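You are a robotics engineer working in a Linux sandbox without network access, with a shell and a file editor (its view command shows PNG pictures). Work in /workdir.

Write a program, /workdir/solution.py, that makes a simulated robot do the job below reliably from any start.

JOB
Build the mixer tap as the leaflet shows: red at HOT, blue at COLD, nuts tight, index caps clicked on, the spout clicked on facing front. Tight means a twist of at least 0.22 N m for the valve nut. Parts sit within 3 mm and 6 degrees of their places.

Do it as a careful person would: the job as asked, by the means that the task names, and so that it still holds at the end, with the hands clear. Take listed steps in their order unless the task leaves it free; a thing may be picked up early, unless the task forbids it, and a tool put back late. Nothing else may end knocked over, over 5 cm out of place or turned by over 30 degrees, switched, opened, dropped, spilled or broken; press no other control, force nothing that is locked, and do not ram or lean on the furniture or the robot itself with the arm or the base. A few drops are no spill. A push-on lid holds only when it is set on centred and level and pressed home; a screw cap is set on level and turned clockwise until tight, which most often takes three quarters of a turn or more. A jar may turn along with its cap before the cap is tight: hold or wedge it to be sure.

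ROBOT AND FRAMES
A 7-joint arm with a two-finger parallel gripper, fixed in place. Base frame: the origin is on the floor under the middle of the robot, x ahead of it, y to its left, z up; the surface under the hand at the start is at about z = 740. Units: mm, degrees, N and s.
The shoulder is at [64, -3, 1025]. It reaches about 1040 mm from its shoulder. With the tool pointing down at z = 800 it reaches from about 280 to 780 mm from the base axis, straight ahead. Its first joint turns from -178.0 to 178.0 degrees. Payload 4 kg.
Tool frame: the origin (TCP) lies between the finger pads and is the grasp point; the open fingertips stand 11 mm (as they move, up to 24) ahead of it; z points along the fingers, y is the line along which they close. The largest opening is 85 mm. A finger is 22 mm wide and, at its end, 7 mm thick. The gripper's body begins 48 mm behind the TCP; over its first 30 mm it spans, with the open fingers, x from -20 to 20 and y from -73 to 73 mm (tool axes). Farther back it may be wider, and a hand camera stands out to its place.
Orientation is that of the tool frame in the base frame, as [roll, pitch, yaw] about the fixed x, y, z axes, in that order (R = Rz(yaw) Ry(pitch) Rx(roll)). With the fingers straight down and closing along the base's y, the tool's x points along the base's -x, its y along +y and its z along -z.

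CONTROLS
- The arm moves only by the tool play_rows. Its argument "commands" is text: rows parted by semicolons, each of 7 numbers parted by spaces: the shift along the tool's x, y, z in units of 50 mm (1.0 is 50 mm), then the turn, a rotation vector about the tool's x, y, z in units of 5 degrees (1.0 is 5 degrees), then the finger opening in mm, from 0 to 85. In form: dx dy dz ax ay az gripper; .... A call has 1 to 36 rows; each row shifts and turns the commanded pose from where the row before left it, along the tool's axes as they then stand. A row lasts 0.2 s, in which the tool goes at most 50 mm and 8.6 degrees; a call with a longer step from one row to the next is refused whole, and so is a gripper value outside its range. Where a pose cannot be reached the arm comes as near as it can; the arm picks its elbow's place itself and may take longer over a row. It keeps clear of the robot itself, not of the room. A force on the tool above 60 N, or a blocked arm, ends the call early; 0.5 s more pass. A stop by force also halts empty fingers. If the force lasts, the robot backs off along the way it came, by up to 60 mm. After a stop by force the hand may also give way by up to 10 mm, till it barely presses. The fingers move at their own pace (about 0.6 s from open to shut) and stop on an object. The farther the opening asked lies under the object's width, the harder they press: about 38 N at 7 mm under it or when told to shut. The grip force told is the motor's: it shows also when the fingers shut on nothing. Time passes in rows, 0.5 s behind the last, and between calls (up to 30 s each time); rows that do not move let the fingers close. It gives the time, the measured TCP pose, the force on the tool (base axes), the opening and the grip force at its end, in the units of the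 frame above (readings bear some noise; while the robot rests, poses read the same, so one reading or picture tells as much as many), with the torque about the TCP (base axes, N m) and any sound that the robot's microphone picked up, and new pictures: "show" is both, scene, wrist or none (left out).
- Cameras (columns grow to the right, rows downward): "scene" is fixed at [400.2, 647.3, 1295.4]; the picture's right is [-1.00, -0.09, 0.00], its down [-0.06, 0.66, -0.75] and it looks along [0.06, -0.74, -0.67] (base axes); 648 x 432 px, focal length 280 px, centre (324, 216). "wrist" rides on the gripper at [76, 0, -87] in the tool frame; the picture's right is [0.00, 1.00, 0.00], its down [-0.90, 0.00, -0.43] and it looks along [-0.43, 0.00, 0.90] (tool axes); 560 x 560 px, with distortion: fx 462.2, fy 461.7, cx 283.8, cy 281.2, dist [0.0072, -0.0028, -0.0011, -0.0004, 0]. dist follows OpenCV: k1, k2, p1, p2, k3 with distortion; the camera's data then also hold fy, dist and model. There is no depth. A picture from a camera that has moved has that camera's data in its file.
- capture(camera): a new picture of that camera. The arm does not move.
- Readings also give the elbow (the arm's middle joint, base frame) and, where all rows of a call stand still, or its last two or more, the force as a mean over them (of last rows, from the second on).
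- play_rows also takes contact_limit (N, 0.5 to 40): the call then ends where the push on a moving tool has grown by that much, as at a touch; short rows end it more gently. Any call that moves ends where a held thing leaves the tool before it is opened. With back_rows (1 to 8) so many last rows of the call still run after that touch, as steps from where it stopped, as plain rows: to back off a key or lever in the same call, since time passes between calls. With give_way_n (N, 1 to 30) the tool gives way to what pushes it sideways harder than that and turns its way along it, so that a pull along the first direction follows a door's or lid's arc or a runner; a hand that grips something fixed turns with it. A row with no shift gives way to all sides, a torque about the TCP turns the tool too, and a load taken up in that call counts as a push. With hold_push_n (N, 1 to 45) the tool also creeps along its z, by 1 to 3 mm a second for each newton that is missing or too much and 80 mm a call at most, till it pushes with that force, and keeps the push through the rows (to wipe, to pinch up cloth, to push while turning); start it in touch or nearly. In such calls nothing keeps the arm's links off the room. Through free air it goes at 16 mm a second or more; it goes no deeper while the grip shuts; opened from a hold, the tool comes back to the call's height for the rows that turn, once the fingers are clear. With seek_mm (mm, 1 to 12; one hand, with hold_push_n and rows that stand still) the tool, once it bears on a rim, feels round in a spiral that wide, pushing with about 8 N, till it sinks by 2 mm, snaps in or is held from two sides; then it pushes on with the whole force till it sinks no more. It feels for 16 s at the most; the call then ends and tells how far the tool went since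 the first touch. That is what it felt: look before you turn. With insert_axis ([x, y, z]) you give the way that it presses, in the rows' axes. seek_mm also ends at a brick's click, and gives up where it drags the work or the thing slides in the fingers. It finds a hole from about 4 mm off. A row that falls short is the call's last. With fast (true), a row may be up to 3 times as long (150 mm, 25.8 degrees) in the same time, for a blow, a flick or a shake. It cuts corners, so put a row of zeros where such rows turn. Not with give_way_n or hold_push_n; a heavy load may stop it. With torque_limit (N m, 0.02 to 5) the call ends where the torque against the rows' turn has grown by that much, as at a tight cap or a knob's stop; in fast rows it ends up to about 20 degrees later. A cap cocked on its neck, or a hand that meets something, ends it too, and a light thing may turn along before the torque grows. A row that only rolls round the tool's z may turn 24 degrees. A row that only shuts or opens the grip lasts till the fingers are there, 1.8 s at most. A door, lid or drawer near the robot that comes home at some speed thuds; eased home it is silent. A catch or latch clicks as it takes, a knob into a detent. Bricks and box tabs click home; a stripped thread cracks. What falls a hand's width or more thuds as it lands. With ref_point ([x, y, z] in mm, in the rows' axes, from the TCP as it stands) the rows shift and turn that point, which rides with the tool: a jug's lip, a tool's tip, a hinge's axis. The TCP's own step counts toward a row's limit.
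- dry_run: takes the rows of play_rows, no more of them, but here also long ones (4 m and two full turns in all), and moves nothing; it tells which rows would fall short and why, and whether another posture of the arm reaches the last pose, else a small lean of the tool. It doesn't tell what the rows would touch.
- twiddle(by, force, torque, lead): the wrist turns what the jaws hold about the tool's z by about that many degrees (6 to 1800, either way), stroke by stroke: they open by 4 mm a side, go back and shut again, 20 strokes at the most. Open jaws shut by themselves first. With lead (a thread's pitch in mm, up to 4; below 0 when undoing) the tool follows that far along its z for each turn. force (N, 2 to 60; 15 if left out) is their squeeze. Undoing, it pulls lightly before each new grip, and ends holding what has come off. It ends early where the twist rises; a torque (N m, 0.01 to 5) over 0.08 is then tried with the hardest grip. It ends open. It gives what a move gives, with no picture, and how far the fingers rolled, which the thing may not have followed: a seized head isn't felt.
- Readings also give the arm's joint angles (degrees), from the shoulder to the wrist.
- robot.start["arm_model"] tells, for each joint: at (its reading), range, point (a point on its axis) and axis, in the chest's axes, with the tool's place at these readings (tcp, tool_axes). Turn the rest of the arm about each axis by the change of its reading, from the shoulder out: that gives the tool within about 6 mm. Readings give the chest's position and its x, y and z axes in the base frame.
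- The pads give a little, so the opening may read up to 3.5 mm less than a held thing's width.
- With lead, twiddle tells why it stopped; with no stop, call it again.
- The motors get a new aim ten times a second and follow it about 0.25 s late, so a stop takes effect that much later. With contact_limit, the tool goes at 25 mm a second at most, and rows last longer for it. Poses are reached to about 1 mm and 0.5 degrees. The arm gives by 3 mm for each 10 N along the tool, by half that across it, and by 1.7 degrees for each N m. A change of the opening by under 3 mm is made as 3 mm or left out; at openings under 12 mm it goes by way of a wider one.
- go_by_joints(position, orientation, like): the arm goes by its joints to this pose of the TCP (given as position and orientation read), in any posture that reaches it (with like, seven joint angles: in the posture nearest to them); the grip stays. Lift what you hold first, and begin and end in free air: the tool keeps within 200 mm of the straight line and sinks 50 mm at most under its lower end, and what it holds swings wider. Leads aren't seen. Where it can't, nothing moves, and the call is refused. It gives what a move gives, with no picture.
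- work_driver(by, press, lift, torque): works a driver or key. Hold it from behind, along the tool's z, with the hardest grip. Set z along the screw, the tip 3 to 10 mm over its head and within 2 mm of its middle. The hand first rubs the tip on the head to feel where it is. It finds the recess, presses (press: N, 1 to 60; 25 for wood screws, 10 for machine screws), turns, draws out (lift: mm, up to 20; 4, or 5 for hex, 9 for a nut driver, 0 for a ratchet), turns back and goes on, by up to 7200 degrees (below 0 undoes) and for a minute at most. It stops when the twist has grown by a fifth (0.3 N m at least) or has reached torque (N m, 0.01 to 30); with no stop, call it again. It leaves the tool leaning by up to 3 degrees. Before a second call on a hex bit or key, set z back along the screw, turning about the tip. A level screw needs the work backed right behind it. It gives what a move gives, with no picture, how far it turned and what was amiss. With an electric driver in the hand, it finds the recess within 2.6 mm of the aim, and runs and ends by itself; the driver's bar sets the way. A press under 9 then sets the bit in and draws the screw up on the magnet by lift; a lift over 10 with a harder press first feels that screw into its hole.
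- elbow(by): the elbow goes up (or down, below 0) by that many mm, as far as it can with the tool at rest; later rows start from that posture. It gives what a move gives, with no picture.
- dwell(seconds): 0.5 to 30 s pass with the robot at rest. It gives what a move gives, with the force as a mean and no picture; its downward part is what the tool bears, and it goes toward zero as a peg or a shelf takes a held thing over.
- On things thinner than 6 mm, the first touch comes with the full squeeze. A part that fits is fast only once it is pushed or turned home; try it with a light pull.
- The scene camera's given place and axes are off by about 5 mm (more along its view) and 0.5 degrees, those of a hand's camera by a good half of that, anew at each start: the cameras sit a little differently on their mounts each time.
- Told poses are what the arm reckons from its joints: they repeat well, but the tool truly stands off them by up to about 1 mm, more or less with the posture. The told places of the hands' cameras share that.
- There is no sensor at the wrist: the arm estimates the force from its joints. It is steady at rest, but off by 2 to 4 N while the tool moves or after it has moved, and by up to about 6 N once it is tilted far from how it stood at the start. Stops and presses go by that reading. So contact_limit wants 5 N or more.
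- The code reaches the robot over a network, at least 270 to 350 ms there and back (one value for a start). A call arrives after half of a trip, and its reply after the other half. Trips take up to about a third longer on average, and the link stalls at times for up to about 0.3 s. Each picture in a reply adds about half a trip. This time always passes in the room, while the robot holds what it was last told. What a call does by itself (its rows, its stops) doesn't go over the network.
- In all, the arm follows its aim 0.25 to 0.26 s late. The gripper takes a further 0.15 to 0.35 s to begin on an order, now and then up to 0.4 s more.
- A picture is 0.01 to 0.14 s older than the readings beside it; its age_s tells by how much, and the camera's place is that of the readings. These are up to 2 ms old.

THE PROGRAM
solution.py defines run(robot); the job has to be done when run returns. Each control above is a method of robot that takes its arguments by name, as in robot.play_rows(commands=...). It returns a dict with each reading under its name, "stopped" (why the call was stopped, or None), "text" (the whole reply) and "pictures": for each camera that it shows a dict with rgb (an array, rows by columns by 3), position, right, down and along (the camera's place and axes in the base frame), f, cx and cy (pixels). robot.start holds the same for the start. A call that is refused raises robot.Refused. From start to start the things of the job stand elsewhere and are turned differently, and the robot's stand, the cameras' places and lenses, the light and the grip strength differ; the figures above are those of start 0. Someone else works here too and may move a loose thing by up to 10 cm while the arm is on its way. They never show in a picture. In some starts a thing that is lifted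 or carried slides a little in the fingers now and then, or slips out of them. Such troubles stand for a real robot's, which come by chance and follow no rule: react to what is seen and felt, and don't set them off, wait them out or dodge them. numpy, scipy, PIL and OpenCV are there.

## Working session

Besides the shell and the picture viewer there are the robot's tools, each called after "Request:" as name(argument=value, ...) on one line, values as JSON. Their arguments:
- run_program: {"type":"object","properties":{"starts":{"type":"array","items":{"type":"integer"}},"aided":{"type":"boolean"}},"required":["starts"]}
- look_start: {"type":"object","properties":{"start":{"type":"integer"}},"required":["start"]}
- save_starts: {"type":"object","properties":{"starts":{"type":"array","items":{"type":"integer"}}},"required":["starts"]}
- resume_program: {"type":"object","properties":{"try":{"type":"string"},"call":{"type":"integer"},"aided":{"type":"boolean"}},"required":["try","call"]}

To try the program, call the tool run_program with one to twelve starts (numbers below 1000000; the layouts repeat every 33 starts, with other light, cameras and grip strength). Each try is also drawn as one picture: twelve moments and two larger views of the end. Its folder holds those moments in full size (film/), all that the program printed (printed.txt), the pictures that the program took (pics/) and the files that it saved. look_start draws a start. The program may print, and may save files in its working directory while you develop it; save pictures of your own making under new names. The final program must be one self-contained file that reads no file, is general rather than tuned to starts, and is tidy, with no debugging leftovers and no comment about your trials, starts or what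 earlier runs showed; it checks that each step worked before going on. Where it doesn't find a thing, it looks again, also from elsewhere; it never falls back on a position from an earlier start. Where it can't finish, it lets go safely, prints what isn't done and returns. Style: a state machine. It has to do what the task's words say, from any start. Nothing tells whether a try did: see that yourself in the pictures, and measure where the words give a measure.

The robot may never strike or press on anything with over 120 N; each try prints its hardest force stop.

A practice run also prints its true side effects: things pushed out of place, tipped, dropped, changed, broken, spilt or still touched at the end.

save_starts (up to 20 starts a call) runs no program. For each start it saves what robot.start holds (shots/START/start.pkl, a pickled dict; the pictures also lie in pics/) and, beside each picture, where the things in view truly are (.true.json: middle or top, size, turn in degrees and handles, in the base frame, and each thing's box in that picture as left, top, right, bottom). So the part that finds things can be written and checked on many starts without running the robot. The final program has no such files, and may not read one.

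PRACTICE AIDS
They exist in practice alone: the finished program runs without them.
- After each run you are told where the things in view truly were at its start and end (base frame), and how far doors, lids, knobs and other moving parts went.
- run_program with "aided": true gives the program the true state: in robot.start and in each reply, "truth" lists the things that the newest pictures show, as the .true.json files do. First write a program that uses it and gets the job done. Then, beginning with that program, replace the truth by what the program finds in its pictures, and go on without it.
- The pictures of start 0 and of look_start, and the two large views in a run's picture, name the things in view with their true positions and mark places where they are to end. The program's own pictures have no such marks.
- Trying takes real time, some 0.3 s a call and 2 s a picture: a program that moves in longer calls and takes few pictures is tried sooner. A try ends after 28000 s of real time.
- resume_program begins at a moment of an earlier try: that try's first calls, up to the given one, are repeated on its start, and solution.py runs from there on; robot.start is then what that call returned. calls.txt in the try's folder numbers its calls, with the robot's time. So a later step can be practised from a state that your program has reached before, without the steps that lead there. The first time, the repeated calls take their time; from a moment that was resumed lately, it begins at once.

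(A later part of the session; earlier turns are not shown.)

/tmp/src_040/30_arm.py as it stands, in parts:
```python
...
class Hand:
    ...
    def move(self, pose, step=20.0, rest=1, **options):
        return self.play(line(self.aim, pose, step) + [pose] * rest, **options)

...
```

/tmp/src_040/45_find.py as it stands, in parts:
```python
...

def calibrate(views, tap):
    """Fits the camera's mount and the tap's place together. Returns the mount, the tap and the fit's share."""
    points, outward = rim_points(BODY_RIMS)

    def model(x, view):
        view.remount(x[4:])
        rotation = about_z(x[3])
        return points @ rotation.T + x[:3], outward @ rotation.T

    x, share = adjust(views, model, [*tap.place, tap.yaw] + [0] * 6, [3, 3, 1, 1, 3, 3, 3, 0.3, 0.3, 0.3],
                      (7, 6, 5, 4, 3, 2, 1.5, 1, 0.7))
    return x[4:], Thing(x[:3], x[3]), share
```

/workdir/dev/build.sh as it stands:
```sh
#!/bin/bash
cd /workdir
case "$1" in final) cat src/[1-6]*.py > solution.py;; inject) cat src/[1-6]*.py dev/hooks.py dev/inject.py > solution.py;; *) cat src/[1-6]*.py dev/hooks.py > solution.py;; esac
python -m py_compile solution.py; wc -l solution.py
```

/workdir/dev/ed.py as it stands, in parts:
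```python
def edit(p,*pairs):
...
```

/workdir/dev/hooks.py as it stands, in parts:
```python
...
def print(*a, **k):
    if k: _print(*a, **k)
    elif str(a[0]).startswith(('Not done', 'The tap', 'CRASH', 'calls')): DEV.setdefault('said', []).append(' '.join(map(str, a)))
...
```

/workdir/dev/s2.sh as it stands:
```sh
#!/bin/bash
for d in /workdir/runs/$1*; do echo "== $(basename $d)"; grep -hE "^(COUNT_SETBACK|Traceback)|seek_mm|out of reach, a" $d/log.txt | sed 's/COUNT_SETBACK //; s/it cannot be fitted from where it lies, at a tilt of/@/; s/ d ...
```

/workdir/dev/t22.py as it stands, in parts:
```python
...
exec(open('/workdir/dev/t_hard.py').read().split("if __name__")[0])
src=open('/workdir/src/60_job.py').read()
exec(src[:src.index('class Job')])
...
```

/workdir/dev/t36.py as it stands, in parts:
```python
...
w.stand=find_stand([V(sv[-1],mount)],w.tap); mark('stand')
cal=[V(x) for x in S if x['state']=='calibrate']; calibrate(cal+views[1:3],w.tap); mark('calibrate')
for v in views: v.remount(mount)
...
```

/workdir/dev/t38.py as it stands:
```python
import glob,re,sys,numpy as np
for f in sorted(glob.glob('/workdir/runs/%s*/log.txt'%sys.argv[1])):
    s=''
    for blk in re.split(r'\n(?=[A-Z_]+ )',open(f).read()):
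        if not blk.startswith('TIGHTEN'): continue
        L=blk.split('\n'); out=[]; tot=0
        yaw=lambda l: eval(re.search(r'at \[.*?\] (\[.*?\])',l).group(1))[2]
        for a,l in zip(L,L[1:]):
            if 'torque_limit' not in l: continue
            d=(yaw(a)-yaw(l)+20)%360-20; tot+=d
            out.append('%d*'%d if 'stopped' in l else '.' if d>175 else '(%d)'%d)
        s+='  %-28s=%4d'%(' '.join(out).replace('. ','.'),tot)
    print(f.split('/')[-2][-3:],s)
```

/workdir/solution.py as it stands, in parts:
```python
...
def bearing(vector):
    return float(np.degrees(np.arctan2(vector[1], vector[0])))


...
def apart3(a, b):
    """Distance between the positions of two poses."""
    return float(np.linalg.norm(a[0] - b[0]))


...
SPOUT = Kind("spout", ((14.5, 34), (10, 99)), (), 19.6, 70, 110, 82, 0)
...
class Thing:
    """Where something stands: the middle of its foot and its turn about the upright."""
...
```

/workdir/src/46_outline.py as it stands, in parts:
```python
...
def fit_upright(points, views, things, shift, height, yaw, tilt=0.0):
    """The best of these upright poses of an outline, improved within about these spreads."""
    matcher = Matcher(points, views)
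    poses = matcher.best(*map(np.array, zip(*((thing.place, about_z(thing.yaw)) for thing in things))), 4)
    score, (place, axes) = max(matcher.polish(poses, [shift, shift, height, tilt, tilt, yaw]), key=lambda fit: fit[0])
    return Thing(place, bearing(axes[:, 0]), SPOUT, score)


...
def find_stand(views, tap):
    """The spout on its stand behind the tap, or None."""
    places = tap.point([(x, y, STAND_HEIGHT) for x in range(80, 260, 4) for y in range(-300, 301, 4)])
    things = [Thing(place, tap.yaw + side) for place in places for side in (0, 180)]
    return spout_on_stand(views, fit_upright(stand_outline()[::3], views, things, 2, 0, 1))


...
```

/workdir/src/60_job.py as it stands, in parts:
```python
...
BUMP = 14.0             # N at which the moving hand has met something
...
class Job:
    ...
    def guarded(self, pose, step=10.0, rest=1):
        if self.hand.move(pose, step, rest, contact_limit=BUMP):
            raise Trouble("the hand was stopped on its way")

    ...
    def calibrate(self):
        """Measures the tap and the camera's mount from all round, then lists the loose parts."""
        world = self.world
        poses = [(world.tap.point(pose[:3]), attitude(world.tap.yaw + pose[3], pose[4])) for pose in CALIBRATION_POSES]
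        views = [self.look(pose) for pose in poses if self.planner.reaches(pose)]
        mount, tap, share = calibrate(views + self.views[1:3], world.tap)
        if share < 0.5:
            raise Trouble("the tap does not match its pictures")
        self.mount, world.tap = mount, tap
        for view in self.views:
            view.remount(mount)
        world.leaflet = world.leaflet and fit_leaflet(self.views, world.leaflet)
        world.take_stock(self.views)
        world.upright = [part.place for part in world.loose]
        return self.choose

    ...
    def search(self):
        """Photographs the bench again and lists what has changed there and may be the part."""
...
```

Request:
run_program(starts=[255,256,257,258,259,260,261,262,263,284])

```text
start 255: the program ran to its end; ended at 1216 s after 464 calls; force stops 0; side effects: none; picture: runs/042_start255/film.png
truly, at the start (base frame, mm): red valve middle [573.0, 348.0, 771.0], turned -73.0 degrees; valve shroud middle [442.0, 249.0, 753.0], turned -122.0 degrees; cross handle middle [676.0, 164.0, 750.0], turned -2.0 degrees; blue valve middle [741.0, 23.0, 771.0], turned 87.0 degrees; valve shroud middle [767.0, -308.0, 753.0], turned -129.0 degrees; cross handle middle [543.0, -422.0, 750.0], turned 56.0 degrees; bearing ring middle [677.0, 84.0, 744.0], turned -19.0 degrees; spout collar middle [647.0, -336.0, 747.0], turned -109.0 degrees; valve nut middle [599.0, 173.0, 748.0], turned -84.0 degrees; red index cap middle [423.0, 160.0, 747.0], turned -95.0 degrees; valve nut middle [511.0, -210.0, 748.0], turned 76.0 degrees; swan neck spout middle [725.0, -96.0, 838.0], turned -180.0 degrees; leaflet middle [845.0, 274.0, 873.0], turned -87.0 degrees
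truly, at the end (base frame, mm): valve shroud middle [600.0, 60.0, 813.0], turned -123.0 degrees; cross handle middle [600.0, 60.0, 836.0], turned 0.0 degrees; valve shroud middle [599.0, -120.0, 813.0], turned -144.0 degrees; cross handle middle [600.0, -120.0, 836.0], turned 90.0 degrees; spout collar middle [599.0, -30.0, 815.0], turned -132.0 degrees; red index cap middle [600.0, 60.0, 855.0], turned -112.0 degrees; blue index cap middle [600.0, -119.0, 855.0], turned 91.0 degrees; swan neck spout middle [541.0, -30.0, 908.0], turned -90.0 degrees
calls 464 sim 1216.0 real 850 0 calls 464 sim 1216.0 real 850

start 256: the program ran to its end; ended at 1357 s after 515 calls; force stops 0; side effects: none; picture: runs/042_start256/film.png
truly, at the start (base frame, mm): red valve middle [669.0, 307.0, 771.0], turned -88.0 degrees; valve shroud middle [508.0, 327.0, 753.0], turned 118.0 degrees; cross handle middle [613.0, 372.0, 750.0], turned 73.0 degrees; blue valve middle [494.0, -197.0, 771.0], turned 0.0 degrees; valve shroud middle [796.0, -286.0, 753.0], turned 76.0 degrees; cross handle middle [589.0, -325.0, 750.0], turned 119.0 degrees; bearing ring middle [753.0, 84.0, 744.0], turned -113.0 degrees; spout collar middle [910.0, -93.0, 747.0], turned -61.0 degrees; valve nut middle [689.0, 222.0, 748.0], turned -103.0 degrees; red index cap middle [496.0, 198.0, 747.0], turned -125.0 degrees; valve nut middle [714.0, -206.0, 748.0], turned 9.0 degrees; blue index cap middle [524.0, -111.0, 747.0], turned 97.0 degrees; swan neck spout middle [775.0, -46.0, 838.0], turned -180.0 degrees
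truly, at the end (base frame, mm): valve shroud middle [649.0, 110.0, 813.0], turned 59.0 degrees; cross handle middle [650.0, 110.0, 836.0], turned 90.0 degrees; valve shroud middle [650.0, -70.0, 813.0], turned 117.0 degrees; cross handle middle [650.0, -70.0, 836.0], turned 90.0 degrees; spout collar middle [650.0, 21.0, 815.0], turned -14.0 degrees; red index cap middle [650.0, 110.0, 855.0], turned -139.0 degrees; blue index cap middle [649.0, -70.0, 855.0], turned 103.0 degrees; swan neck spout middle [591.0, 20.0, 908.0], turned -90.0 degrees
calls 515 sim 1356.8 real 904 0 calls 515 sim 1356.8 real 904

start 257: the program ran to its end; ended at 1192 s after 458 calls; force stops 0; side effects: none; picture: runs/042_start257/film.png
truly, at the start (base frame, mm): red valve middle [701.0, 115.0, 771.0], turned -176.0 degrees; valve shroud middle [354.0, 83.0, 753.0], turned 170.0 degrees; cross handle middle [648.0, 298.0, 750.0], turned -173.0 degrees; blue valve middle [493.0, -349.0, 771.0], turned -102.0 degrees; valve shroud middle [487.0, -92.0, 753.0], turned -131.0 degrees; cross handle middle [571.0, -450.0, 750.0], turned -55.0 degrees; bearing ring middle [766.0, 6.0, 744.0], turned -97.0 degrees; spout collar middle [809.0, -286.0, 747.0], turned -50.0 degrees; valve nut middle [499.0, 144.0, 748.0], turned 172.0 degrees; red index cap middle [503.0, 70.0, 747.0], turned 177.0 degrees; valve nut middle [679.0, -289.0, 748.0], turned -81.0 degrees; swan neck spout middle [725.0, -146.0, 838.0], turned 180.0 degrees
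truly, at the end (base frame, mm): valve shroud middle [600.0, 9.0, 813.0], turned -179.0 degrees; cross handle middle [600.0, 10.0, 836.0], turned -180.0 degrees; valve shroud middle [599.0, -171.0, 813.0], turned -142.0 degrees; cross handle middle [600.0, -171.0, 836.0], turned -90.0 degrees; spout collar middle [600.0, -80.0, 815.0], turned -96.0 degrees; red index cap middle [600.0, 10.0, 855.0], turned 169.0 degrees; blue index cap middle [600.0, -171.0, 855.0], turned 95.0 degrees; swan neck spout middle [541.0, -80.0, 908.0], turned -90.0 degrees
calls 458 sim 1191.4 real 808 0 calls 458 sim 1191.4 real 808

start 258: the program ran to its end; ended at 1472 s after 534 calls; force stops 0; side effects: none; picture: runs/042_start258/film.png
truly, at the start (base frame, mm): red valve middle [627.0, 337.0, 771.0], turned 14.0 degrees; valve shroud middle [391.0, 115.0, 753.0], turned -54.0 degrees; cross handle middle [485.0, 95.0, 750.0], turned -154.0 degrees; blue valve middle [470.0, -298.0, 771.0], turned -65.0 degrees; valve shroud middle [843.0, 26.0, 753.0], turned -51.0 degrees; cross handle middle [907.0, -246.0, 750.0], turned -52.0 degrees; bearing ring middle [696.0, 84.0, 744.0], turned 85.0 degrees; spout collar middle [491.0, -166.0, 747.0], turned -137.0 degrees; valve nut middle [516.0, 202.0, 748.0], turned -113.0 degrees; valve nut middle [632.0, -207.0, 748.0], turned -99.0 degrees; blue index cap middle [666.0, -282.0, 747.0], turned -72.0 degrees; swan neck spout middle [725.0, -46.0, 838.0], turned 180.0 degrees
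truly, at the end (base frame, mm): valve shroud middle [601.0, 110.0, 813.0], turned -43.0 degrees; cross handle middle [600.0, 110.0, 836.0], turned -87.0 degrees; valve shroud middle [601.0, -70.0, 813.0], turned -56.0 degrees; cross handle middle [600.0, -71.0, 836.0], turned 0.0 degrees; spout collar middle [600.0, 19.0, 815.0], turned -165.0 degrees; red index cap middle [600.0, 110.0, 855.0], turned 133.0 degrees; blue index cap middle [600.0, -71.0, 855.0], turned -55.0 degrees; swan neck spout middle [541.0, 20.0, 908.0], turned -90.0 degrees
calls 534 sim 1472.2 real 941 0 calls 534 sim 1472.2 real 941

start 259: the program ran to its end; ended at 1205 s after 459 calls; force stops 0; side effects: none; picture: runs/042_start259/film.png
truly, at the start (base frame, mm): red valve middle [483.0, -50.0, 771.0], turned -168.0 degrees; valve shroud middle [471.0, 85.0, 753.0], turned 58.0 degrees; cross handle middle [699.0, 464.0, 750.0], turned 116.0 degrees; blue valve middle [736.0, -172.0, 771.0], turned 171.0 degrees; valve shroud middle [829.0, -82.0, 753.0], turned -21.0 degrees; cross handle middle [851.0, -189.0, 750.0], turned 127.0 degrees; bearing ring middle [718.0, 177.0, 744.0], turned 164.0 degrees; spout collar middle [566.0, -259.0, 747.0], turned -148.0 degrees; valve nut middle [627.0, 308.0, 748.0], turned -99.0 degrees; red index cap middle [458.0, 307.0, 747.0], turned -78.0 degrees; valve nut middle [667.0, -140.0, 748.0], turned -173.0 degrees; blue index cap middle [530.0, -127.0, 747.0], turned -86.0 degrees; swan neck spout middle [725.0, 4.0, 838.0], turned 180.0 degrees
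truly, at the end (base frame, mm): valve shroud middle [599.0, 160.0, 813.0], turned 75.0 degrees; cross handle middle [600.0, -20.0, 836.0], turned 180.0 degrees; valve shroud middle [600.0, -20.0, 813.0], turned -11.0 degrees; cross handle middle [600.0, 159.0, 836.0], turned 180.0 degrees; spout collar middle [600.0, 70.0, 815.0], turned -68.0 degrees; red index cap middle [600.0, 160.0, 855.0], turned -99.0 degrees; blue index cap middle [600.0, -21.0, 855.0], turned -27.0 degrees; swan neck spout middle [541.0, 70.0, 908.0], turned -90.0 degrees
calls 459 sim 1204.8 real 791 0 calls 459 sim 1204.8 real 791

start 260: the program ran to its end; ended at 1341 s after 517 calls; force stops 0; side effects: none; picture: runs/042_start260/film.png
truly, at the start (base frame, mm): red valve middle [505.0, -19.0, 771.0], turned -130.0 degrees; valve shroud middle [652.0, 356.0, 753.0], turned -85.0 degrees; cross handle middle [420.0, 109.0, 750.0], turned -164.0 degrees; blue valve middle [792.0, -189.0, 771.0], turned 72.0 degrees; valve shroud middle [708.0, -158.0, 753.0], turned -47.0 degrees; cross handle middle [743.0, -264.0, 750.0], turned -99.0 degrees; bearing ring middle [673.0, 447.0, 744.0], turned -94.0 degrees; spout collar middle [518.0, -264.0, 747.0], turned 97.0 degrees; valve nut middle [500.0, 294.0, 748.0], turned -91.0 degrees; red index cap middle [636.0, 279.0, 747.0], turned -50.0 degrees; valve nut middle [606.0, -166.0, 748.0], turned -92.0 degrees; blue index cap middle [504.0, -105.0, 747.0], turned -119.0 degrees; swan neck spout middle [725.0, 4.0, 838.0], turned 180.0 degrees
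truly, at the end (base frame, mm): valve shroud middle [600.0, 160.0, 813.0], turned -87.0 degrees; cross handle middle [600.0, 159.0, 836.0], turned -90.0 degrees; valve shroud middle [599.0, -21.0, 813.0], turned -61.0 degrees; cross handle middle [599.0, -21.0, 836.0], turned -90.0 degrees; spout collar middle [600.0, 69.0, 815.0], turned 180.0 degrees; red index cap middle [600.0, 159.0, 855.0], turned -59.0 degrees; blue index cap middle [599.0, -21.0, 855.0], turned -114.0 degrees; swan neck spout middle [541.0, 70.0, 908.0], turned -90.0 degrees
calls 517 sim 1340.6 real 905 0 calls 517 sim 1340.6 real 905

start 261: the program ran to its end; ended at 1184 s after 463 calls; force stops 0; side effects: none; picture: runs/042_start261/film.png
truly, at the start (base frame, mm): red valve middle [504.0, 438.0, 771.0], turned -90.0 degrees; valve shroud middle [471.0, 120.0, 753.0], turned -134.0 degrees; cross handle middle [642.0, 361.0, 750.0], turned 162.0 degrees; blue valve middle [880.0, -55.0, 771.0], turned -172.0 degrees; valve shroud middle [488.0, -44.0, 753.0], turned 42.0 degrees; cross handle middle [363.0, -47.0, 750.0], turned -112.0 degrees; bearing ring middle [713.0, 193.0, 744.0], turned -163.0 degrees; spout collar middle [672.0, -310.0, 747.0], turned 10.0 degrees; valve nut middle [481.0, 202.0, 748.0], turned 131.0 degrees; red index cap middle [548.0, 358.0, 747.0], turned -73.0 degrees; valve nut middle [716.0, -136.0, 748.0], turned -54.0 degrees; blue index cap middle [485.0, -180.0, 747.0], turned -117.0 degrees; swan neck spout middle [725.0, 4.0, 838.0], turned 180.0 degrees
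truly, at the end (base frame, mm): valve shroud middle [600.0, 160.0, 813.0], turned -121.0 degrees; cross handle middle [601.0, 161.0, 836.0], turned 180.0 degrees; valve shroud middle [601.0, -19.0, 813.0], turned 26.0 degrees; cross handle middle [600.0, -19.0, 836.0], turned 180.0 degrees; spout collar middle [601.0, 70.0, 815.0], turned 90.0 degrees; red index cap middle [600.0, 160.0, 855.0], turned -93.0 degrees; blue index cap middle [600.0, -20.0, 855.0], turned -97.0 degrees; swan neck spout middle [541.0, 70.0, 908.0], turned -90.0 degrees
calls 463 sim 1184.2 real 796 0 calls 463 sim 1184.2 real 796

start 262: the program ran to its end; ended at 2016 s after 742 calls; force stops 0; side effects: none; picture: runs/042_start262/film.png
truly, at the start (base frame, mm): red valve middle [436.0, -3.0, 771.0], turned -169.0 degrees; valve shroud middle [362.0, 97.0, 753.0], turned 71.0 degrees; cross handle middle [695.0, 351.0, 750.0], turned 24.0 degrees; blue valve middle [789.0, -184.0, 771.0], turned -92.0 degrees; valve shroud middle [647.0, -431.0, 753.0], turned -136.0 degrees; cross handle middle [780.0, -282.0, 750.0], turned 93.0 degrees; bearing ring middle [474.0, 143.0, 744.0], turned -43.0 degrees; spout collar middle [557.0, -436.0, 747.0], turned 92.0 degrees; valve nut middle [732.0, 188.0, 748.0], turned -85.0 degrees; red index cap middle [457.0, 211.0, 747.0], turned -95.0 degrees; valve nut middle [481.0, -211.0, 748.0], turned 177.0 degrees; blue index cap middle [629.0, -307.0, 747.0], turned -70.0 degrees; swan neck spout middle [725.0, -96.0, 838.0], turned -180.0 degrees
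truly, at the end (base frame, mm): valve shroud middle [600.0, 60.0, 813.0], turned 85.0 degrees; cross handle middle [600.0, 61.0, 836.0], turned 0.0 degrees; valve shroud middle [600.0, -120.0, 813.0], turned 88.0 degrees; cross handle middle [600.0, -119.0, 836.0], turned 91.0 degrees; spout collar middle [600.0, -29.0, 815.0], turned 79.0 degrees; red index cap middle [600.0, 60.0, 855.0], turned -130.0 degrees; blue index cap middle [600.0, -119.0, 855.0], turned -54.0 degrees; swan neck spout middle [541.0, -30.0, 908.0], turned -90.0 degrees
calls 739 sim 2015.4 real 1253 0 calls 739 sim 2015.4 real 1253

start 263: the program ran to its end; ended at 1361 s after 511 calls; force stops 0; side effects: none; picture: runs/042_start263/film.png
truly, at the start (base frame, mm): red valve middle [107.0, -684.0, 771.0], turned 86.0 degrees; valve shroud middle [214.0, -671.0, 753.0], turned 9.0 degrees; cross handle middle [224.0, -357.0, 750.0], turned 165.0 degrees; blue valve middle [168.0, -443.0, 771.0], turned 52.0 degrees; valve shroud middle [-75.0, -448.0, 753.0], turned -93.0 degrees; cross handle middle [-262.0, -401.0, 750.0], turned 81.0 degrees; bearing ring middle [306.0, -656.0, 744.0], turned 138.0 degrees; spout collar middle [10.0, -459.0, 747.0], turned -180.0 degrees; valve nut middle [297.0, -589.0, 748.0], turned -158.0 degrees; red index cap middle [367.0, -530.0, 747.0], turned 13.0 degrees; valve nut middle [-167.0, -647.0, 748.0], turned -79.0 degrees; blue index cap middle [-190.0, -447.0, 747.0], turned 120.0 degrees; swan neck spout middle [4.0, -675.0, 838.0], turned 90.0 degrees; leaflet middle [243.0, -823.0, 873.0], turned -178.0 degrees
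truly, at the end (base frame, mm): valve shroud middle [-19.0, -551.0, 813.0], turned -162.0 degrees; cross handle middle [161.0, -551.0, 836.0], turned 180.0 degrees; valve shroud middle [161.0, -551.0, 813.0], turned -40.0 degrees; cross handle middle [-20.0, -550.0, 836.0], turned 90.0 degrees; spout collar middle [71.0, -551.0, 815.0], turned -127.0 degrees; red index cap middle [161.0, -550.0, 856.0], turned -7.0 degrees; blue index cap middle [-20.0, -550.0, 855.0], turned 141.0 degrees; swan neck spout middle [70.0, -491.0, 908.0], turned -180.0 degrees
calls 511 sim 1360.3 real 909 0 calls 511 sim 1360.3 real 909

start 284: the program ran to its end; ended at 1168 s after 461 calls; force stops 0; side effects: none; picture: runs/042_start284/film.png
truly, at the start (base frame, mm): red valve middle [467.0, 111.0, 771.0], turned -139.0 degrees; valve shroud middle [702.0, 397.0, 753.0], turned 34.0 degrees; cross handle middle [434.0, 506.0, 750.0], turned 119.0 degrees; blue valve middle [804.0, -28.0, 771.0], turned -127.0 degrees; valve shroud middle [426.0, -97.0, 753.0], turned 58.0 degrees; cross handle middle [650.0, -163.0, 750.0], turned 60.0 degrees; bearing ring middle [463.0, 309.0, 744.0], turned -146.0 degrees; spout collar middle [489.0, -4.0, 747.0], turned 128.0 degrees; valve nut middle [620.0, 441.0, 748.0], turned -156.0 degrees; red index cap middle [603.0, 378.0, 747.0], turned -58.0 degrees; valve nut middle [646.0, -73.0, 748.0], turned -114.0 degrees; blue index cap middle [667.0, -9.0, 747.0], turned -85.0 degrees; swan neck spout middle [725.0, 104.0, 838.0], turned 180.0 degrees
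truly, at the end (base frame, mm): valve shroud middle [599.0, 79.0, 813.0], turned 24.0 degrees; cross handle middle [600.0, 259.0, 836.0], turned 90.0 degrees; valve shroud middle [600.0, 259.0, 813.0], turned 105.0 degrees; cross handle middle [600.0, 80.0, 836.0], turned 90.0 degrees; spout collar middle [601.0, 169.0, 815.0], turned 180.0 degrees; red index cap middle [599.0, 260.0, 855.0], turned -68.0 degrees; blue index cap middle [600.0, 80.0, 855.0], turned 9.0 degrees; swan neck spout middle [541.0, 170.0, 908.0], turned -90.0 degrees
calls 461 sim 1167.5 real 779 0 calls 461 sim 1167.5 real 779
```

```bash
cd /workdir; cp -r src /tmp/src_042; dev/s2.sh 042 | paste - - | cut -c1-260; python dev/t38.py 042; for d in runs/04[12]*; do echo -n "$(grep -c 'heard: snap' $d/log.txt) "; done; echo; awk '/^FIT red index cap/{c=1} c&&n++<14' runs/042_start263/log.txt | sed 's/aim \[[^]]*\] //; s/q3 [-0-9]* //; s/ T \[[^]]*\]//' | cut -c1-200
```

```text
== 042_start255	 SEEK 5 |
== 042_start256	 shroud hot SLIP |
== 042_start257	
== 042_start258	 SEEK 5 | SEEK 8 | SEEK 12 | red valve hot it does not go on | handle cold @ 0 |
== 042_start259	
== 042_start260	 shroud hot the fingers closed to 0 mm, not on it |
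== 042_start261	
== 042_start262	 shroud cold the fingers closed to 0 mm, not on it |2 shroud cold it is nowhere to be seen | shroud cold @ 96 | shroud cold @ 180 | shroud cold @ 97 |
== 042_start263	 handle cold the fingers closed to 0 mm, not on it |
== 042_start284	2 SEEK 5 |
255   ......24* .1*               =1287  ......107* 17*              =1207
256   ......42* 15*               =1139  ......12* 11*               =1105
257   ......88* 4*                =1173  ......27* 1*                =1109
258   ......20* 2*                =1104  ......25* 7*                =1112
259   ......11* 21*               =1112  ......22* 86*               =1190
260   ......8* 20*                =1109  ......12* 18*               =1111
261   ......13* 14*               =1111  ......21* .0*               =1283
262   ......9* 15*                =1106  ......22* 58*               =1161
263   ......16* 15*               =1113  64* .....132* 9*            =1108
284   ......18* 117*              =1216  ..94* ..33* .78* 24*        =1132
3 3 3 3 3 3 3 3 0 3 3 3 3 3 3 3 3 3 3 3 3 3 
FIT red index cap hot
   #385 play t988 {'contact_limit': 10.0} at [161.1, -551.3, 875.8] [179.9, 0.2, -79.8] F [-0.9, 1.2, 0.7] g 18.2 stopped in row 17: TOUCH
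RELEASE red index cap hot
   #386 play t990  at [161.1, -551.4, 875.8] [179.9, 0.1, -79.8] F [-0.8, 1.2, 1.7] g 18.2 
   #387 play t992  at [161.2, -551.0, 874.6] [179.9, 0.1, -79.8] F [-1.1, 1.2, 0.1] g 33.1 heard: snap
   #388 play t995  at [161.2, -550.6, 950.1] [179.9, 0.1, -79.8] F [-0.3, 1.2, -1.1] g 33.1 
CHECK red index cap hot
   #389 play t997  at [161.2, -550.6, 949.9] [179.9, 0.1, -79.8] F [-0.3, 1.1, -1.2] g 0.0 
   #390 play t1000 {'contact_limit': 10.0} at [160.8, -550.3, 896.6] [179.9, 0.2, -79.8] F [-0.3, 0.9, 0.2] g 0.0 
   #391 play t1003 {'contact_limit': 10.0} at [160.9, -550.1, 887.2] [179.9, 0.2, -79.8] F [-0.6, 1.9, 1.0] g 0.0 stopped in row 9: TOUCH
   #392 play t1005  at [160.4, -550.0, 948.9] [179.9, 0.1, -79.8] F [0.7, 0.4, -1.1] g 0.0 
ADVANCE red index cap hot
CHOOSE blue index cap cold
APPROACH blue index cap cold part [-189.2, -449.3, 740.0] yaw 0 lean 0 head -119
```

```bash
cd /workdir; f() { sed 's/aim \[[^]]*\] //; s/q3 [-0-9]* //; s/ T \[[^]]*\]//; s/{.hold_push_n.*} at/SEEK at/' | cut -c1-230; }; awk '/^GRASP red valve/{c=1} c&&n++<32' runs/042_start258/log.txt | f
```

```text
GRASP red valve hot part [626.7, 335.8, 740.0] yaw 0 lean 0 head 31
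   #68 play t146 {'contact_limit': 14.0} at [626.8, 335.7, 837.3] [179.9, -0.1, 30.4] F [0.0, 0.0, 1.8] g 30.4 
   #69 play t149 {'contact_limit': 14.0} at [626.4, 335.6, 792.2] [179.9, -0.1, 30.4] F [0.8, -0.5, 1.5] g 30.4 
   #70 play t151  at [626.5, 335.7, 792.5] [179.9, -0.1, 30.4] F [0.7, 0.0, 1.6] g 10.1 
   #71 play t152  at [626.5, 335.6, 792.5] [179.9, -0.1, 30.4] F [0.7, -0.1, 1.7] g 10.1 
   #72 play t154  at [626.5, 335.5, 837.9] [179.9, -0.1, 30.4] F [-1.3, 0.2, -1.3] g 9.7 
CARRY red valve hot
   #73 play t158 {'contact_limit': 14.0} at [626.6, 335.5, 915.0] [179.9, -0.2, 30.4] F [0.7, 1.9, -1.5] g 9.7 
   #74 go_b t161  at [599.5, 109.4, 914.6] [179.9, 0.0, 11.4] F [0.4, 0.8, 1.2] g 9.7 
   #75 play t163 {'contact_limit': 14.0} at [599.5, 109.3, 902.2] [179.9, 0.0, 11.4] F [0.0, 0.2, 1.7] g 9.7 
FIT red valve hot
   #76 play t168 {'contact_limit': 10.0} at [600.4, 109.5, 870.9] [179.9, -0.1, 11.4] F [-0.3, 0.1, 2.1] g 9.7 stopped in row 21: TOUCH
   #77 play t185 SEEK at [598.0, 113.2, 869.4] [179.1, -0.2, 11.2] F [1.0, -5.2, 7.4] g 10.5 the tool went since the first touch: [-1.8, 3.8, -1.7]
   #78 play t187 {'contact_limit': 10.0} at [599.2, 112.0, 868.7] [179.1, -0.5, 11.2] F [0.3, -0.3, 1.1] g 10.1 stopped in row 5: TOUCH
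   #79 play t204 SEEK at [595.7, 111.0, 867.6] [179.1, -0.8, 9.5] F [0.6, -2.1, 7.4] g 10.1 the tool went since the first touch: [-3.9, -0.7, -1.3]
   #80 play t206 {'contact_limit': 10.0} at [598.4, 111.1, 866.8] [179.1, -1.2, 9.5] F [-0.4, -1.5, 0.6] g 9.7 stopped in row 6: TOUCH
   #81 play t224 SEEK at [597.7, 112.0, 865.6] [178.5, -1.2, 8.4] F [-2.2, -5.5, 8.4] g 10.1 the tool went since the first touch: [-1.0, 0.9, -1.2]
   #82 play t226 {'contact_limit': 10.0} at [598.8, 111.8, 865.1] [178.5, -1.5, 8.2] F [-0.4, -0.8, 1.2] g 10.1 stopped in row 5: TOUCH
SETBACK red valve hot it does not go on
COUNT_SETBACK red valve hot it does not go on
SET_DOWN red valve hot
   hold lean 0 [0.2, -0.0, 52.5] [0]
   #83 play t229 {'contact_limit': 14.0} at [599.0, 111.5, 914.8] [178.5, -1.5, 8.2] F [0.6, 0.6, -0.9] g 10.1 
   #84 go_b t231  at [469.7, 279.3, 899.8] [-180.0, -0.1, 34.1] F [1.6, 0.6, -0.2] g 10.1 
   #85 play t235 {'contact_limit': 14.0} at [469.6, 279.0, 838.0] [-180.0, -0.1, 34.1] F [0.0, -0.1, 0.2] g 10.1 
   #86 play t239 {'contact_limit': 10.0} at [469.8, 279.2, 811.4] [-180.0, -0.1, 34.1] F [-0.7, 0.0, 1.7] g 10.1 stopped in row 17: TOUCH
   #87 play t240  at [469.8, 279.3, 811.4] [-180.0, -0.1, 34.1] F [-0.8, 0.1, 1.4] g 10.1 
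WITHDRAW red valve hot
   #88 play t242  at [469.9, 279.3, 811.4] [-180.0, -0.1, 34.1] F [-0.6, 0.0, 1.5] g 24.8 
   #89 play t244  at [469.6, 279.2, 861.2] [-180.0, -0.1, 34.1] F [0.6, 0.7, 0.1] g 24.8 
EXAMINE red valve hot
   suspects [([469.9, 279.3, 749.9], 0, 0.0)]
```

```bash
cd /workdir; f() { sed 's/aim \[[^]]*\] //; s/q3 [-0-9]* //; s/ T \[[^]]*\]//; s/{.hold_push_n.*} at/SEEK at/' | cut -c1-200; }; awk '/^APPROACH valve shroud cold/{c=1} c&&n++<14' runs/042_start262/log.txt | f;  awk '/^APPROACH valve shroud cold/{c=1} /^FIT valve shroud cold/{c=0} c' runs/042_start262/log.txt | grep -E "suspects|fallen|^GRASP|COUNT" | cut -c1-200;  awk '/^APPROACH valve shroud cold/{c=1} /^FIT valve shroud cold/{c=0} c' runs/042_start262/log.txt | grep -A12 "^EXAMINE" | grep -E "EXAMINE|capture" | awk '{printf "%s ", $NF}'
```

```text
APPROACH valve shroud cold part [648.3, -428.9, 740.0] yaw 0 lean 2 head -36
   #251 play t620  at [600.0, 61.4, 904.0] [-179.9, -0.2, 32.3] F [2.8, 1.4, 1.1] g 63.2 
   #252 play t622 {'contact_limit': 14.0} at [600.1, 61.5, 944.9] [-179.9, -0.2, 32.3] F [1.0, 1.4, 0.0] g 63.2 
   #253 go_b t626  at [645.7, -427.4, 914.7] [-179.8, -6.1, -36.2] F [1.2, 2.8, 0.9] g 63.2 
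   #254 play t630 {'contact_limit': 14.0} at [646.2, -427.2, 843.9] [179.9, -1.9, -36.1] F [2.4, 1.3, 1.8] g 63.2 
   #255 capture 33
GRASP valve shroud cold part [647.9, -429.2, 740.0] yaw 0 lean 2 head -36
   #256 play t633 {'contact_limit': 14.0} at [646.3, -427.8, 814.2] [179.9, -1.9, -36.1] F [2.4, 0.8, -0.5] g 63.2 
   #257 play t636 {'contact_limit': 14.0} at [648.6, -430.2, 777.8] [-179.4, -2.2, -35.9] F [-1.1, 2.4, 11.8] g 64.5 
   #258 play t638  at [647.4, -429.0, 768.6] [179.9, -1.8, -36.1] F [-0.2, 1.5, 0.0] g 0.0 
SETBACK valve shroud cold the fingers closed to 0 mm, not on it
COUNT_SETBACK valve shroud cold the fingers closed to 0 mm, not on it
WITHDRAW valve shroud cold
   #259 play t640  at [647.4, -429.3, 769.8] [180.0, -1.9, -36.1] F [0.6, 0.2, -0.3] g 13.6 
GRASP valve shroud cold part [647.9, -429.2, 740.0] yaw 0 lean 2 head -36
COUNT_SETBACK valve shroud cold the fingers closed to 0 mm, not on it
   suspects [([656.4, -376.4, 765.6], 102, 0.04)]
   suspects []
COUNT_SETBACK valve shroud cold it is nowhere to be seen
   suspects [([656.4, -376.5, 765.8], 102, 0.04)]
   suspects []
COUNT_SETBACK valve shroud cold it is nowhere to be seen
   suspects [([656.0, -377.0, 765.5], 102, 0.04)]
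COUNT_SETBACK valve shroud cold it cannot be fitted from where it lies, at a tilt of 96 degrees
   fallen [660.2, -387.3, 765.8] axis [0.46, 0.88, -0.1] S 0.07
   suspects [([470.4, -288.9, 753.2], 0, 0.0)]
COUNT_SETBACK valve shroud cold it cannot be fitted from where it lies, at a tilt of 180 degrees
   fallen [472.8, -287.5, 753.1] axis [-0.0, 0.0, -1.0] S 0.30
   suspects [([470.4, -288.9, 765.1], 90, 0.0)]
COUNT_SETBACK valve shroud cold it cannot be fitted from where it lies, at a tilt of 97 degrees
   fallen [469.1, -290.8, 765.3] axis [0.58, 0.81, -0.12] S 0.06
   suspects [([470.4, -288.9, 753.2], 0, 0.0)]
GRASP valve shroud cold part [471.6, -287.9, 740.0] yaw 0 lean 0 head -35
cold 52 53 cold 55 cold 81 82 cold 84 cold 102 103 104 cold cold 109 110 111 cold 113 114 
```

```bash
cd /workdir; cat > dev/t39.py <<'E'
import glob,re,sys,numpy as np
E=[]
for f in sorted(glob.glob('/workdir/runs/04[0-9]*/log.txt')+glob.glob('/workdir/runs/03[6-9]*/log.txt')):
    L=open(f).read().split('\n'); st=''; P=[]
    for l in L:
        if l[:1].isupper(): st=l.split()[0]
        if ' play t' in l: P.append((st,l))
    for (st,a),(_,b) in zip(P,P[1:]):
        if "'contact_limit': 14.0" in a and 'stopped' not in a and int(re.search(r'#(\d+)',b).group(1))==int(re.search(r'#(\d+)',a).group(1))+1:
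            goal=np.array(eval(re.search(r'aim (\[.*?\])',b).group(1))); at=np.array(eval(re.search(r' at (\[.*?\])',a).group(1))); F=eval(re.search(r' F (\[.*?\])',a).group(1))
            E.append((np.linalg.norm(goal-at),(at-goal).round(1).tolist(),F,st,f.split('/')[-2],re.search(r'#(\d+)',a).group(0)))
E.sort(key=lambda e:-e[0]); print(len(E),np.percentile([e[0] for e in E],[50,90,99,99.9]).round(1))
for e in E[:14]: print(*e[1:])
E
python dev/t39.py
```

```text
3297 [0.5 0.9 1.3 1.9]
[4.8, -1.6, 7.8] [0.6, -3.1, 10.8] GRASP 041_start243 #166
[0.7, -1.0, 8.5] [-1.1, 2.4, 11.8] GRASP 042_start262 #257
[0.5, 0.1, -1.9] [-0.6, 0.4, -4.5] SET_DOWN 039_start211 #572
[-1.7, 0.3, -0.7] [-1.6, 0.2, -2.6] CARRY 039_start177 #1332
[-0.9, 0.3, -1.6] [1.8, -0.5, -3.4] CARRY 037_start173 #694
[-0.4, -1.7, 0.4] [-0.9, -0.2, -1.0] CHECK 036_start162 #232
[-0.2, -1.6, 0.6] [-1.6, 0.3, -2.0] CHECK 037_start173 #247
[1.1, 0.8, -1.0] [-2.0, 0.5, -1.3] EXAMINE 037_start175 #971
[-0.8, -1.2, 0.8] [0.8, -0.9, -0.2] CHECK 038_start180 #304
[1.2, 0.2, -1.1] [-0.7, 0.1, 0.3] EXAMINE 037_start175 #970
[1.1, -0.2, 1.2] [-2.2, 1.8, -4.0] CARRY 038_start182 #474
[-0.8, -0.7, -1.2] [2.9, 0.8, -4.9] CARRY 037_start172 #703
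[1.1, 0.7, -0.8] [-1.3, -0.2, -3.3] CARRY 040_start239 #465
[-0.1, 0.6, -1.4] [-1.0, -1.4, -0.5] REFUSED 037_start130 #1122
```

```bash
cd /workdir; cat > /tmp/e.py <<'E'
exec(open('/workdir/dev/ed.py').read())
edit('src/60_job.py',
('''        if self.hand.move(pose, step, rest, contact_limit=BUMP):
''','''        if self.hand.move(pose, step, rest, contact_limit=BUMP) or apart3(self.hand.pose, pose) > 5:
'''),
('mount, tap, share = calibrate(views','mount, tap, share = fit_camera(views'))
edit('src/45_find.py',('def calibrate(views, tap):','def fit_camera(views, tap):'))
edit('src/46_outline.py',
('return Thing(place, bearing(axes[:, 0]), SPOUT, score)','return Thing(place, bearing(axes[:, 0]), things[0].kind, score)'),
('things = [Thing(place, tap.yaw + side) for place','things = [Thing(place, tap.yaw + side, SPOUT) for place'))
s=open('/workdir/src/30_arm.py').read()
if not s.startswith('\n\n'): open('/workdir/src/30_arm.py','w').write('\n\n'+s.lstrip('\n'))
E
python /tmp/e.py; sed -i 's/; calibrate(cal/; fit_camera(cal/' dev/t36.py; dev/build.sh final; awk 'length>120' solution.py; grep -n -B3 -A2 "^# ------" solution.py | grep -v "^--" | cut -c1-70 | head -70; python - <<'E'
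import ast,re,collections
src=open('/workdir/solution.py').read(); T=ast.parse(src)
uses=collections.Counter()
for n in ast.walk(T):
    if isinstance(n,ast.Name) and isinstance(n.ctx,ast.Load): uses[n.id]+=1
    if isinstance(n,ast.Attribute) and isinstance(n.ctx,ast.Load): uses[n.attr]+=1
for n in ast.walk(T):
    if isinstance(n,(ast.FunctionDef,ast.ClassDef)) and not uses[n.name] and not n.name.startswith('__'): print('unused def',n.name)
    if isinstance(n,ast.Name) and isinstance(n.ctx,ast.Store) and not uses[n.id] and n.id!='_': print('unused name',n.id,n.lineno)
    if isinstance(n,ast.Attribute) and isinstance(n.ctx,ast.Store) and not uses[n.attr]: print('unused attr',n.attr)
    if isinstance(n,ast.FunctionDef):
        L={m.id for m in ast.walk(n) if isinstance(m,ast.Name) and isinstance(m.ctx,ast.Load)}
        for a in n.args.args:
            if a.arg not in L and a.arg not in('self','_','cls'): print('unused arg',n.name,a.arg)
        for m in ast.walk(n):
            if isinstance(m,ast.Name) and isinstance(m.ctx,ast.Store) and m.id not in L and m.id!='_': print('unused local',n.name,m.id)
E
grep -nE "open\(|pickle|truth|print\(|start[0-9]|trial|earlier run|debug" solution.py
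```

```text
2079 solution.py
16-UP = np.array([0.0, 0.0, 1.0])
17-
18-
19:# ---------------------------------------------------------------- 
20-
21-def wrap(angle, period=360.0):
82-    return [(start[0] + shift * k / n, start[1] @ turn(spin * k / n
83-
84-
85:# ---------------------------------------------------------------- 
86-
87-@dataclass(frozen=True)
213-        return blocks
214-
215-
216:# ----------------------------------------------------------------
217-
218-CAMERA_AT = np.array([76.0, 0.0, -87.0])
438-        return self.take(reply)
439-
440-
441:# ----------------------------------------------------------------
442-
443-EDGE_FLOOR = 0.035      # a change of log brightness per mm below 
635-    return best, float(np.mean(weights * (np.abs(np.concatenate(mi
636-
637-
638:# ----------------------------------------------------------------
639-
640-SURE = 0.42     # least score of a sighting
769-    return x[4:], Thing(x[:3], x[3]), share
770-
771-
772:# ----------------------------------------------------------------
773-
774-SPACING = 3.0           # between the points of an outline
1046-    return grid[peaks][np.argsort(-change[peaks])]
1047-
1048-
1049:# ---------------------------------------------------------------
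1050-
1051-class World:
1143-                       if all(apart(part.place, other.place) > 25
1144-
1145-
1146:# ---------------------------------------------------------------
1147-
1148-LOOK_BACK = 75.0        # the hand looks at a part from this far 
1498-        return self.arm.azimuth(foot) + offsets[first], 15 * n
1499-
1500-
1501:# ---------------------------------------------------------------
1502-
1503-TOUCH = 10.0            # N at which a part that is being fitted 
1554:            print(f"Not done: {kind.name} ({station})")
1557:        print(f"{self.kind.name} ({self.station}): {problem}" if self.todo else problem)
1681:        print("The tap was not found.")
2068:            print(problem)
```

```bash
cd /workdir; dev/build.sh inject
```

```text
2173 solution.py
```

Request:
run_program(starts=[218,177,300,301,302,303], aided=true)

```text
start 218: the program ran to its end; ended at 5051 s after 1898 calls; force stops 0; side effects: none; picture: runs/043_start218/film.png
truly, at the start (base frame, mm): red valve middle [467.0, 111.0, 771.0], turned -139.0 degrees; valve shroud middle [702.0, 397.0, 753.0], turned 34.0 degrees; cross handle middle [433.0, 506.0, 750.0], turned 119.0 degrees; blue valve middle [804.0, -27.0, 771.0], turned -127.0 degrees; valve shroud middle [426.0, -97.0, 753.0], turned 58.0 degrees; cross handle middle [650.0, -163.0, 750.0], turned 60.0 degrees; bearing ring middle [463.0, 309.0, 744.0], turned -146.0 degrees; spout collar middle [489.0, -3.0, 747.0], turned 128.0 degrees; valve nut middle [620.0, 441.0, 748.0], turned -156.0 degrees; valve nut middle [646.0, -73.0, 748.0], turned -114.0 degrees; blue index cap middle [667.0, -9.0, 747.0], turned -85.0 degrees; swan neck spout middle [725.0, 104.0, 838.0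], turned -180.0 degrees
truly, at the end (base frame, mm): red valve middle [600.0, 260.0, 825.0], turned 40.0 degrees; valve shroud middle [599.0, 261.0, 813.0], turned 35.0 degrees; cross handle middle [433.0, 506.0, 750.0], turned 119.0 degrees; blue valve middle [600.0, 80.0, 825.0], turned -116.0 degrees; valve shroud middle [469.0, 233.0, 765.0], turned -15.0 degrees; cross handle middle [650.0, -163.0, 750.0], turned 60.0 degrees; bearing ring middle [463.0, 309.0, 744.0], turned -146.0 degrees; spout collar middle [489.0, -3.0, 747.0], turned 128.0 degrees; red index cap middle [603.0, 378.0, 747.0], turned -58.0 degrees; valve nut middle [600.0, 80.0, 811.0], turned -106.0 degrees; blue index cap middle [667.0, -9.0, 747.0], turned -85.0 degrees; swan neck spout middle [725.0, 104.0, 838.0], turned -180.0 degrees
Not done: valve shroud (cold) 8 calls 1896 sim 5050.6 real 3108

start 177: the program ran to its end; ended at 2923 s after 1149 calls; force stops 0; side effects: none; picture: runs/043_start177/film.png
truly, at the start (base frame, mm): red valve middle [569.0, 397.0, 771.0], turned 126.0 degrees; valve shroud middle [601.0, 302.0, 753.0], turned 101.0 degrees; cross handle middle [388.0, 363.0, 750.0], turned 32.0 degrees; blue valve middle [424.0, 20.0, 771.0], turned -72.0 degrees; valve shroud middle [320.0, -64.0, 753.0], turned 148.0 degrees; cross handle middle [738.0, -215.0, 750.0], turned 41.0 degrees; bearing ring middle [415.0, 75.0, 744.0], turned 27.0 degrees; spout collar middle [475.0, -328.0, 747.0], turned -122.0 degrees; valve nut middle [549.0, 221.0, 748.0], turned -115.0 degrees; red index cap middle [380.0, 184.0, 747.0], turned -120.0 degrees; valve nut middle [424.0, -121.0, 748.0], turned 43.0 degrees; blue index cap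 middle [424.0, -195.0, 747.0], turned -88.0 degrees; swan neck spout middle [675.0, -46.0, 838.0], turned -180.0 degrees
truly, at the end (base frame, mm): valve shroud middle [551.0, 110.0, 813.0], turned 179.0 degrees; cross handle middle [551.0, -70.0, 836.0], turned -90.0 degrees; blue valve middle [550.0, -70.0, 825.0], turned -84.0 degrees; valve shroud middle [549.0, -70.0, 813.0], turned 130.0 degrees; cross handle middle [550.0, 110.0, 836.0], turned 90.0 degrees; bearing ring middle [415.0, 75.0, 744.0], turned 27.0 degrees; spout collar middle [475.0, -328.0, 747.0], turned -122.0 degrees; red index cap middle [550.0, 110.0, 855.0], turned -138.0 degrees; blue index cap middle [637.0, -55.0, 747.0], turned -47.0 degrees; swan neck spout middle [675.0, -46.0, 838.0], turned -180.0 degrees
Not done: blue index cap (cold) 4 calls 1147 sim 2922.4 real 1897

start 300: the program ran to its end; ended at 4457 s after 1709 calls; force stops 0; side effects: none; picture: runs/043_start300/film.png
truly, at the start (base frame, mm): red valve middle [725.0, 232.0, 771.0], turned -68.0 degrees; valve shroud middle [686.0, 91.0, 753.0], turned 38.0 degrees; cross handle middle [436.0, 100.0, 750.0], turned 149.0 degrees; blue valve middle [738.0, -179.0, 771.0], turned 77.0 degrees; valve shroud middle [421.0, 10.0, 753.0], turned 159.0 degrees; cross handle middle [629.0, -274.0, 750.0], turned 68.0 degrees; bearing ring middle [493.0, 359.0, 744.0], turned -134.0 degrees; spout collar middle [729.0, -341.0, 747.0], turned -12.0 degrees; valve nut middle [554.0, 223.0, 748.0], turned -93.0 degrees; red index cap middle [607.0, 238.0, 747.0], turned -113.0 degrees; valve nut middle [556.0, -185.0, 748.0], turned -79.0 degrees; blue index cap middle [663.0, -195.0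, 747.0], turned 99.0 degrees; swan neck spout middle [725.0, -46.0, 838.0], turned 180.0 degrees
truly, at the end (base frame, mm): red valve middle [600.0, 110.0, 825.0], turned -76.0 degrees; valve shroud middle [600.0, -70.0, 813.0], turned 16.0 degrees; cross handle middle [557.0, 102.0, 762.0], turned 161.0 degrees; blue valve middle [600.0, -70.0, 825.0], turned 111.0 degrees; valve shroud middle [600.0, 110.0, 813.0], turned 156.0 degrees; cross handle middle [600.0, 111.0, 836.0], turned 180.0 degrees; bearing ring middle [493.0, 359.0, 744.0], turned -134.0 degrees; spout collar middle [729.0, -341.0, 747.0], turned -12.0 degrees; red index cap middle [607.0, 238.0, 747.0], turned -113.0 degrees; blue index cap middle [663.0, -195.0, 747.0], turned 99.0 degrees; swan neck spout middle [725.0, -46.0, 838.0], turned 180.0 degrees
Not done: cross handle (cold) 6 calls 1709 sim 4456.5 real 2757

start 301: the program ran to its end; ended at 3153 s after 1244 calls; force stops 0; side effects: none; picture: runs/043_start301/film.png
truly, at the start (base frame, mm): red valve middle [526.0, 232.0, 771.0], turned 165.0 degrees; valve shroud middle [600.0, 427.0, 753.0], turned -100.0 degrees; cross handle middle [731.0, 262.0, 750.0], turned 169.0 degrees; blue valve middle [868.0, -263.0, 771.0], turned 139.0 degrees; valve shroud middle [729.0, 153.0, 753.0], turned 140.0 degrees; cross handle middle [576.0, -289.0, 750.0], turned -163.0 degrees; bearing ring middle [815.0, 429.0, 744.0], turned 68.0 degrees; spout collar middle [472.0, -154.0, 747.0], turned -139.0 degrees; valve nut middle [620.0, 278.0, 748.0], turned -22.0 degrees; red index cap middle [659.0, 361.0, 747.0], turned -116.0 degrees; valve nut middle [598.0, -167.0, 748.0], turned -99.0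 degrees; blue index cap middle [474.0, -76.0, 747.0], turned 113.0 degrees; swan neck spout middle [725.0, 4.0, 838.0], turned -180.0 degrees
truly, at the end (base frame, mm): valve shroud middle [601.0, 159.0, 813.0], turned -107.0 degrees; cross handle middle [600.0, 159.0, 836.0], turned -180.0 degrees; valve shroud middle [601.0, -21.0, 813.0], turned 60.0 degrees; cross handle middle [600.0, -21.0, 836.0], turned 0.0 degrees; spout collar middle [600.0, 69.0, 815.0], turned -64.0 degrees; red index cap middle [600.0, 160.0, 855.0], turned -53.0 degrees; blue index cap middle [600.0, -20.0, 855.0], turned 121.0 degrees; swan neck spout middle [541.0, 70.0, 908.0], turned -90.0 degrees
calls 1242 sim 3152.7 real 1944 0 calls 1242 sim 3152.7 real 1944

start 302: the program ran to its end; ended at 2727 s after 1036 calls; force stops 0; side effects: none; picture: runs/043_start302/film.png
truly, at the start (base frame, mm): red valve middle [669.0, 129.0, 771.0], turned 26.0 degrees; valve shroud middle [391.0, 164.0, 753.0], turned 116.0 degrees; cross handle middle [666.0, 214.0, 750.0], turned -40.0 degrees; blue valve middle [719.0, -147.0, 771.0], turned -179.0 degrees; valve shroud middle [411.0, 5.0, 753.0], turned 123.0 degrees; cross handle middle [530.0, -270.0, 750.0], turned 159.0 degrees; bearing ring middle [666.0, 311.0, 744.0], turned 179.0 degrees; spout collar middle [638.0, -185.0, 747.0], turned 107.0 degrees; valve nut middle [579.0, 304.0, 748.0], turned -55.0 degrees; valve nut middle [450.0, -123.0, 748.0], turned -59.0 degrees; blue index cap middle [552.0, -143.0, 747.0], turned -81.0 degrees; swan neck spout middle [675.0, 4.0, 838.0], turned 180.0 degrees
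truly, at the end (base frame, mm): valve shroud middle [550.0, 160.0, 813.0], turned 120.0 degrees; cross handle middle [550.0, 160.0, 836.0], turned -1.0 degrees; valve shroud middle [550.0, -21.0, 813.0], turned 93.0 degrees; cross handle middle [550.0, -20.0, 836.0], turned 179.0 degrees; spout collar middle [550.0, 69.0, 815.0], turned 179.0 degrees; red index cap middle [550.0, 160.0, 855.0], turned -50.0 degrees; blue index cap middle [550.0, -20.0, 855.0], turned -68.0 degrees; swan neck spout middle [491.0, 70.0, 908.0], turned -90.0 degrees
calls 1033 sim 2727.3 real 1768 0 calls 1033 sim 2727.3 real 1768

start 303: the program ran to its end; ended at 2319 s after 888 calls; force stops 0; side effects: none; picture: runs/043_start303/film.png
truly, at the start (base frame, mm): red valve middle [279.0, -645.0, 771.0], turned -46.0 degrees; valve shroud middle [223.0, -446.0, 753.0], turned 120.0 degrees; cross handle middle [48.0, -428.0, 750.0], turned 14.0 degrees; blue valve middle [24.0, -339.0, 771.0], turned 94.0 degrees; valve shroud middle [-25.0, -779.0, 753.0], turned 53.0 degrees; cross handle middle [-146.0, -723.0, 750.0], turned -157.0 degrees; bearing ring middle [474.0, -688.0, 744.0], turned 171.0 degrees; spout collar middle [-255.0, -513.0, 747.0], turned -58.0 degrees; valve nut middle [331.0, -493.0, 748.0], turned 5.0 degrees; red index cap middle [393.0, -438.0, 747.0], turned 117.0 degrees; valve nut middle [-88.0, -460.0, 748.0], turned -163.0 degrees; blue index cap middle [-155.0, -525.0, 747.0], turned 160.0 degrees; swan neck spout middle [54.0, -675.0, 838.0], turned 90.0 degrees
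truly, at the end (base frame, mm): valve shroud middle [210.0, -550.0, 813.0], turned 128.0 degrees; cross handle middle [210.0, -551.0, 836.0], turned 88.0 degrees; valve shroud middle [30.0, -550.0, 813.0], turned -89.0 degrees; cross handle middle [30.0, -549.0, 836.0], turned 180.0 degrees; spout collar middle [120.0, -550.0, 815.0], turned 25.0 degrees; red index cap middle [210.0, -550.0, 855.0], turned 95.0 degrees; blue index cap middle [30.0, -549.0, 855.0], turned -179.0 degrees; swan neck spout middle [120.0, -491.0, 908.0], turned -180.0 degrees
calls 885 sim 2318.5 real 1428 0 calls 885 sim 2318.5 real 1428
```

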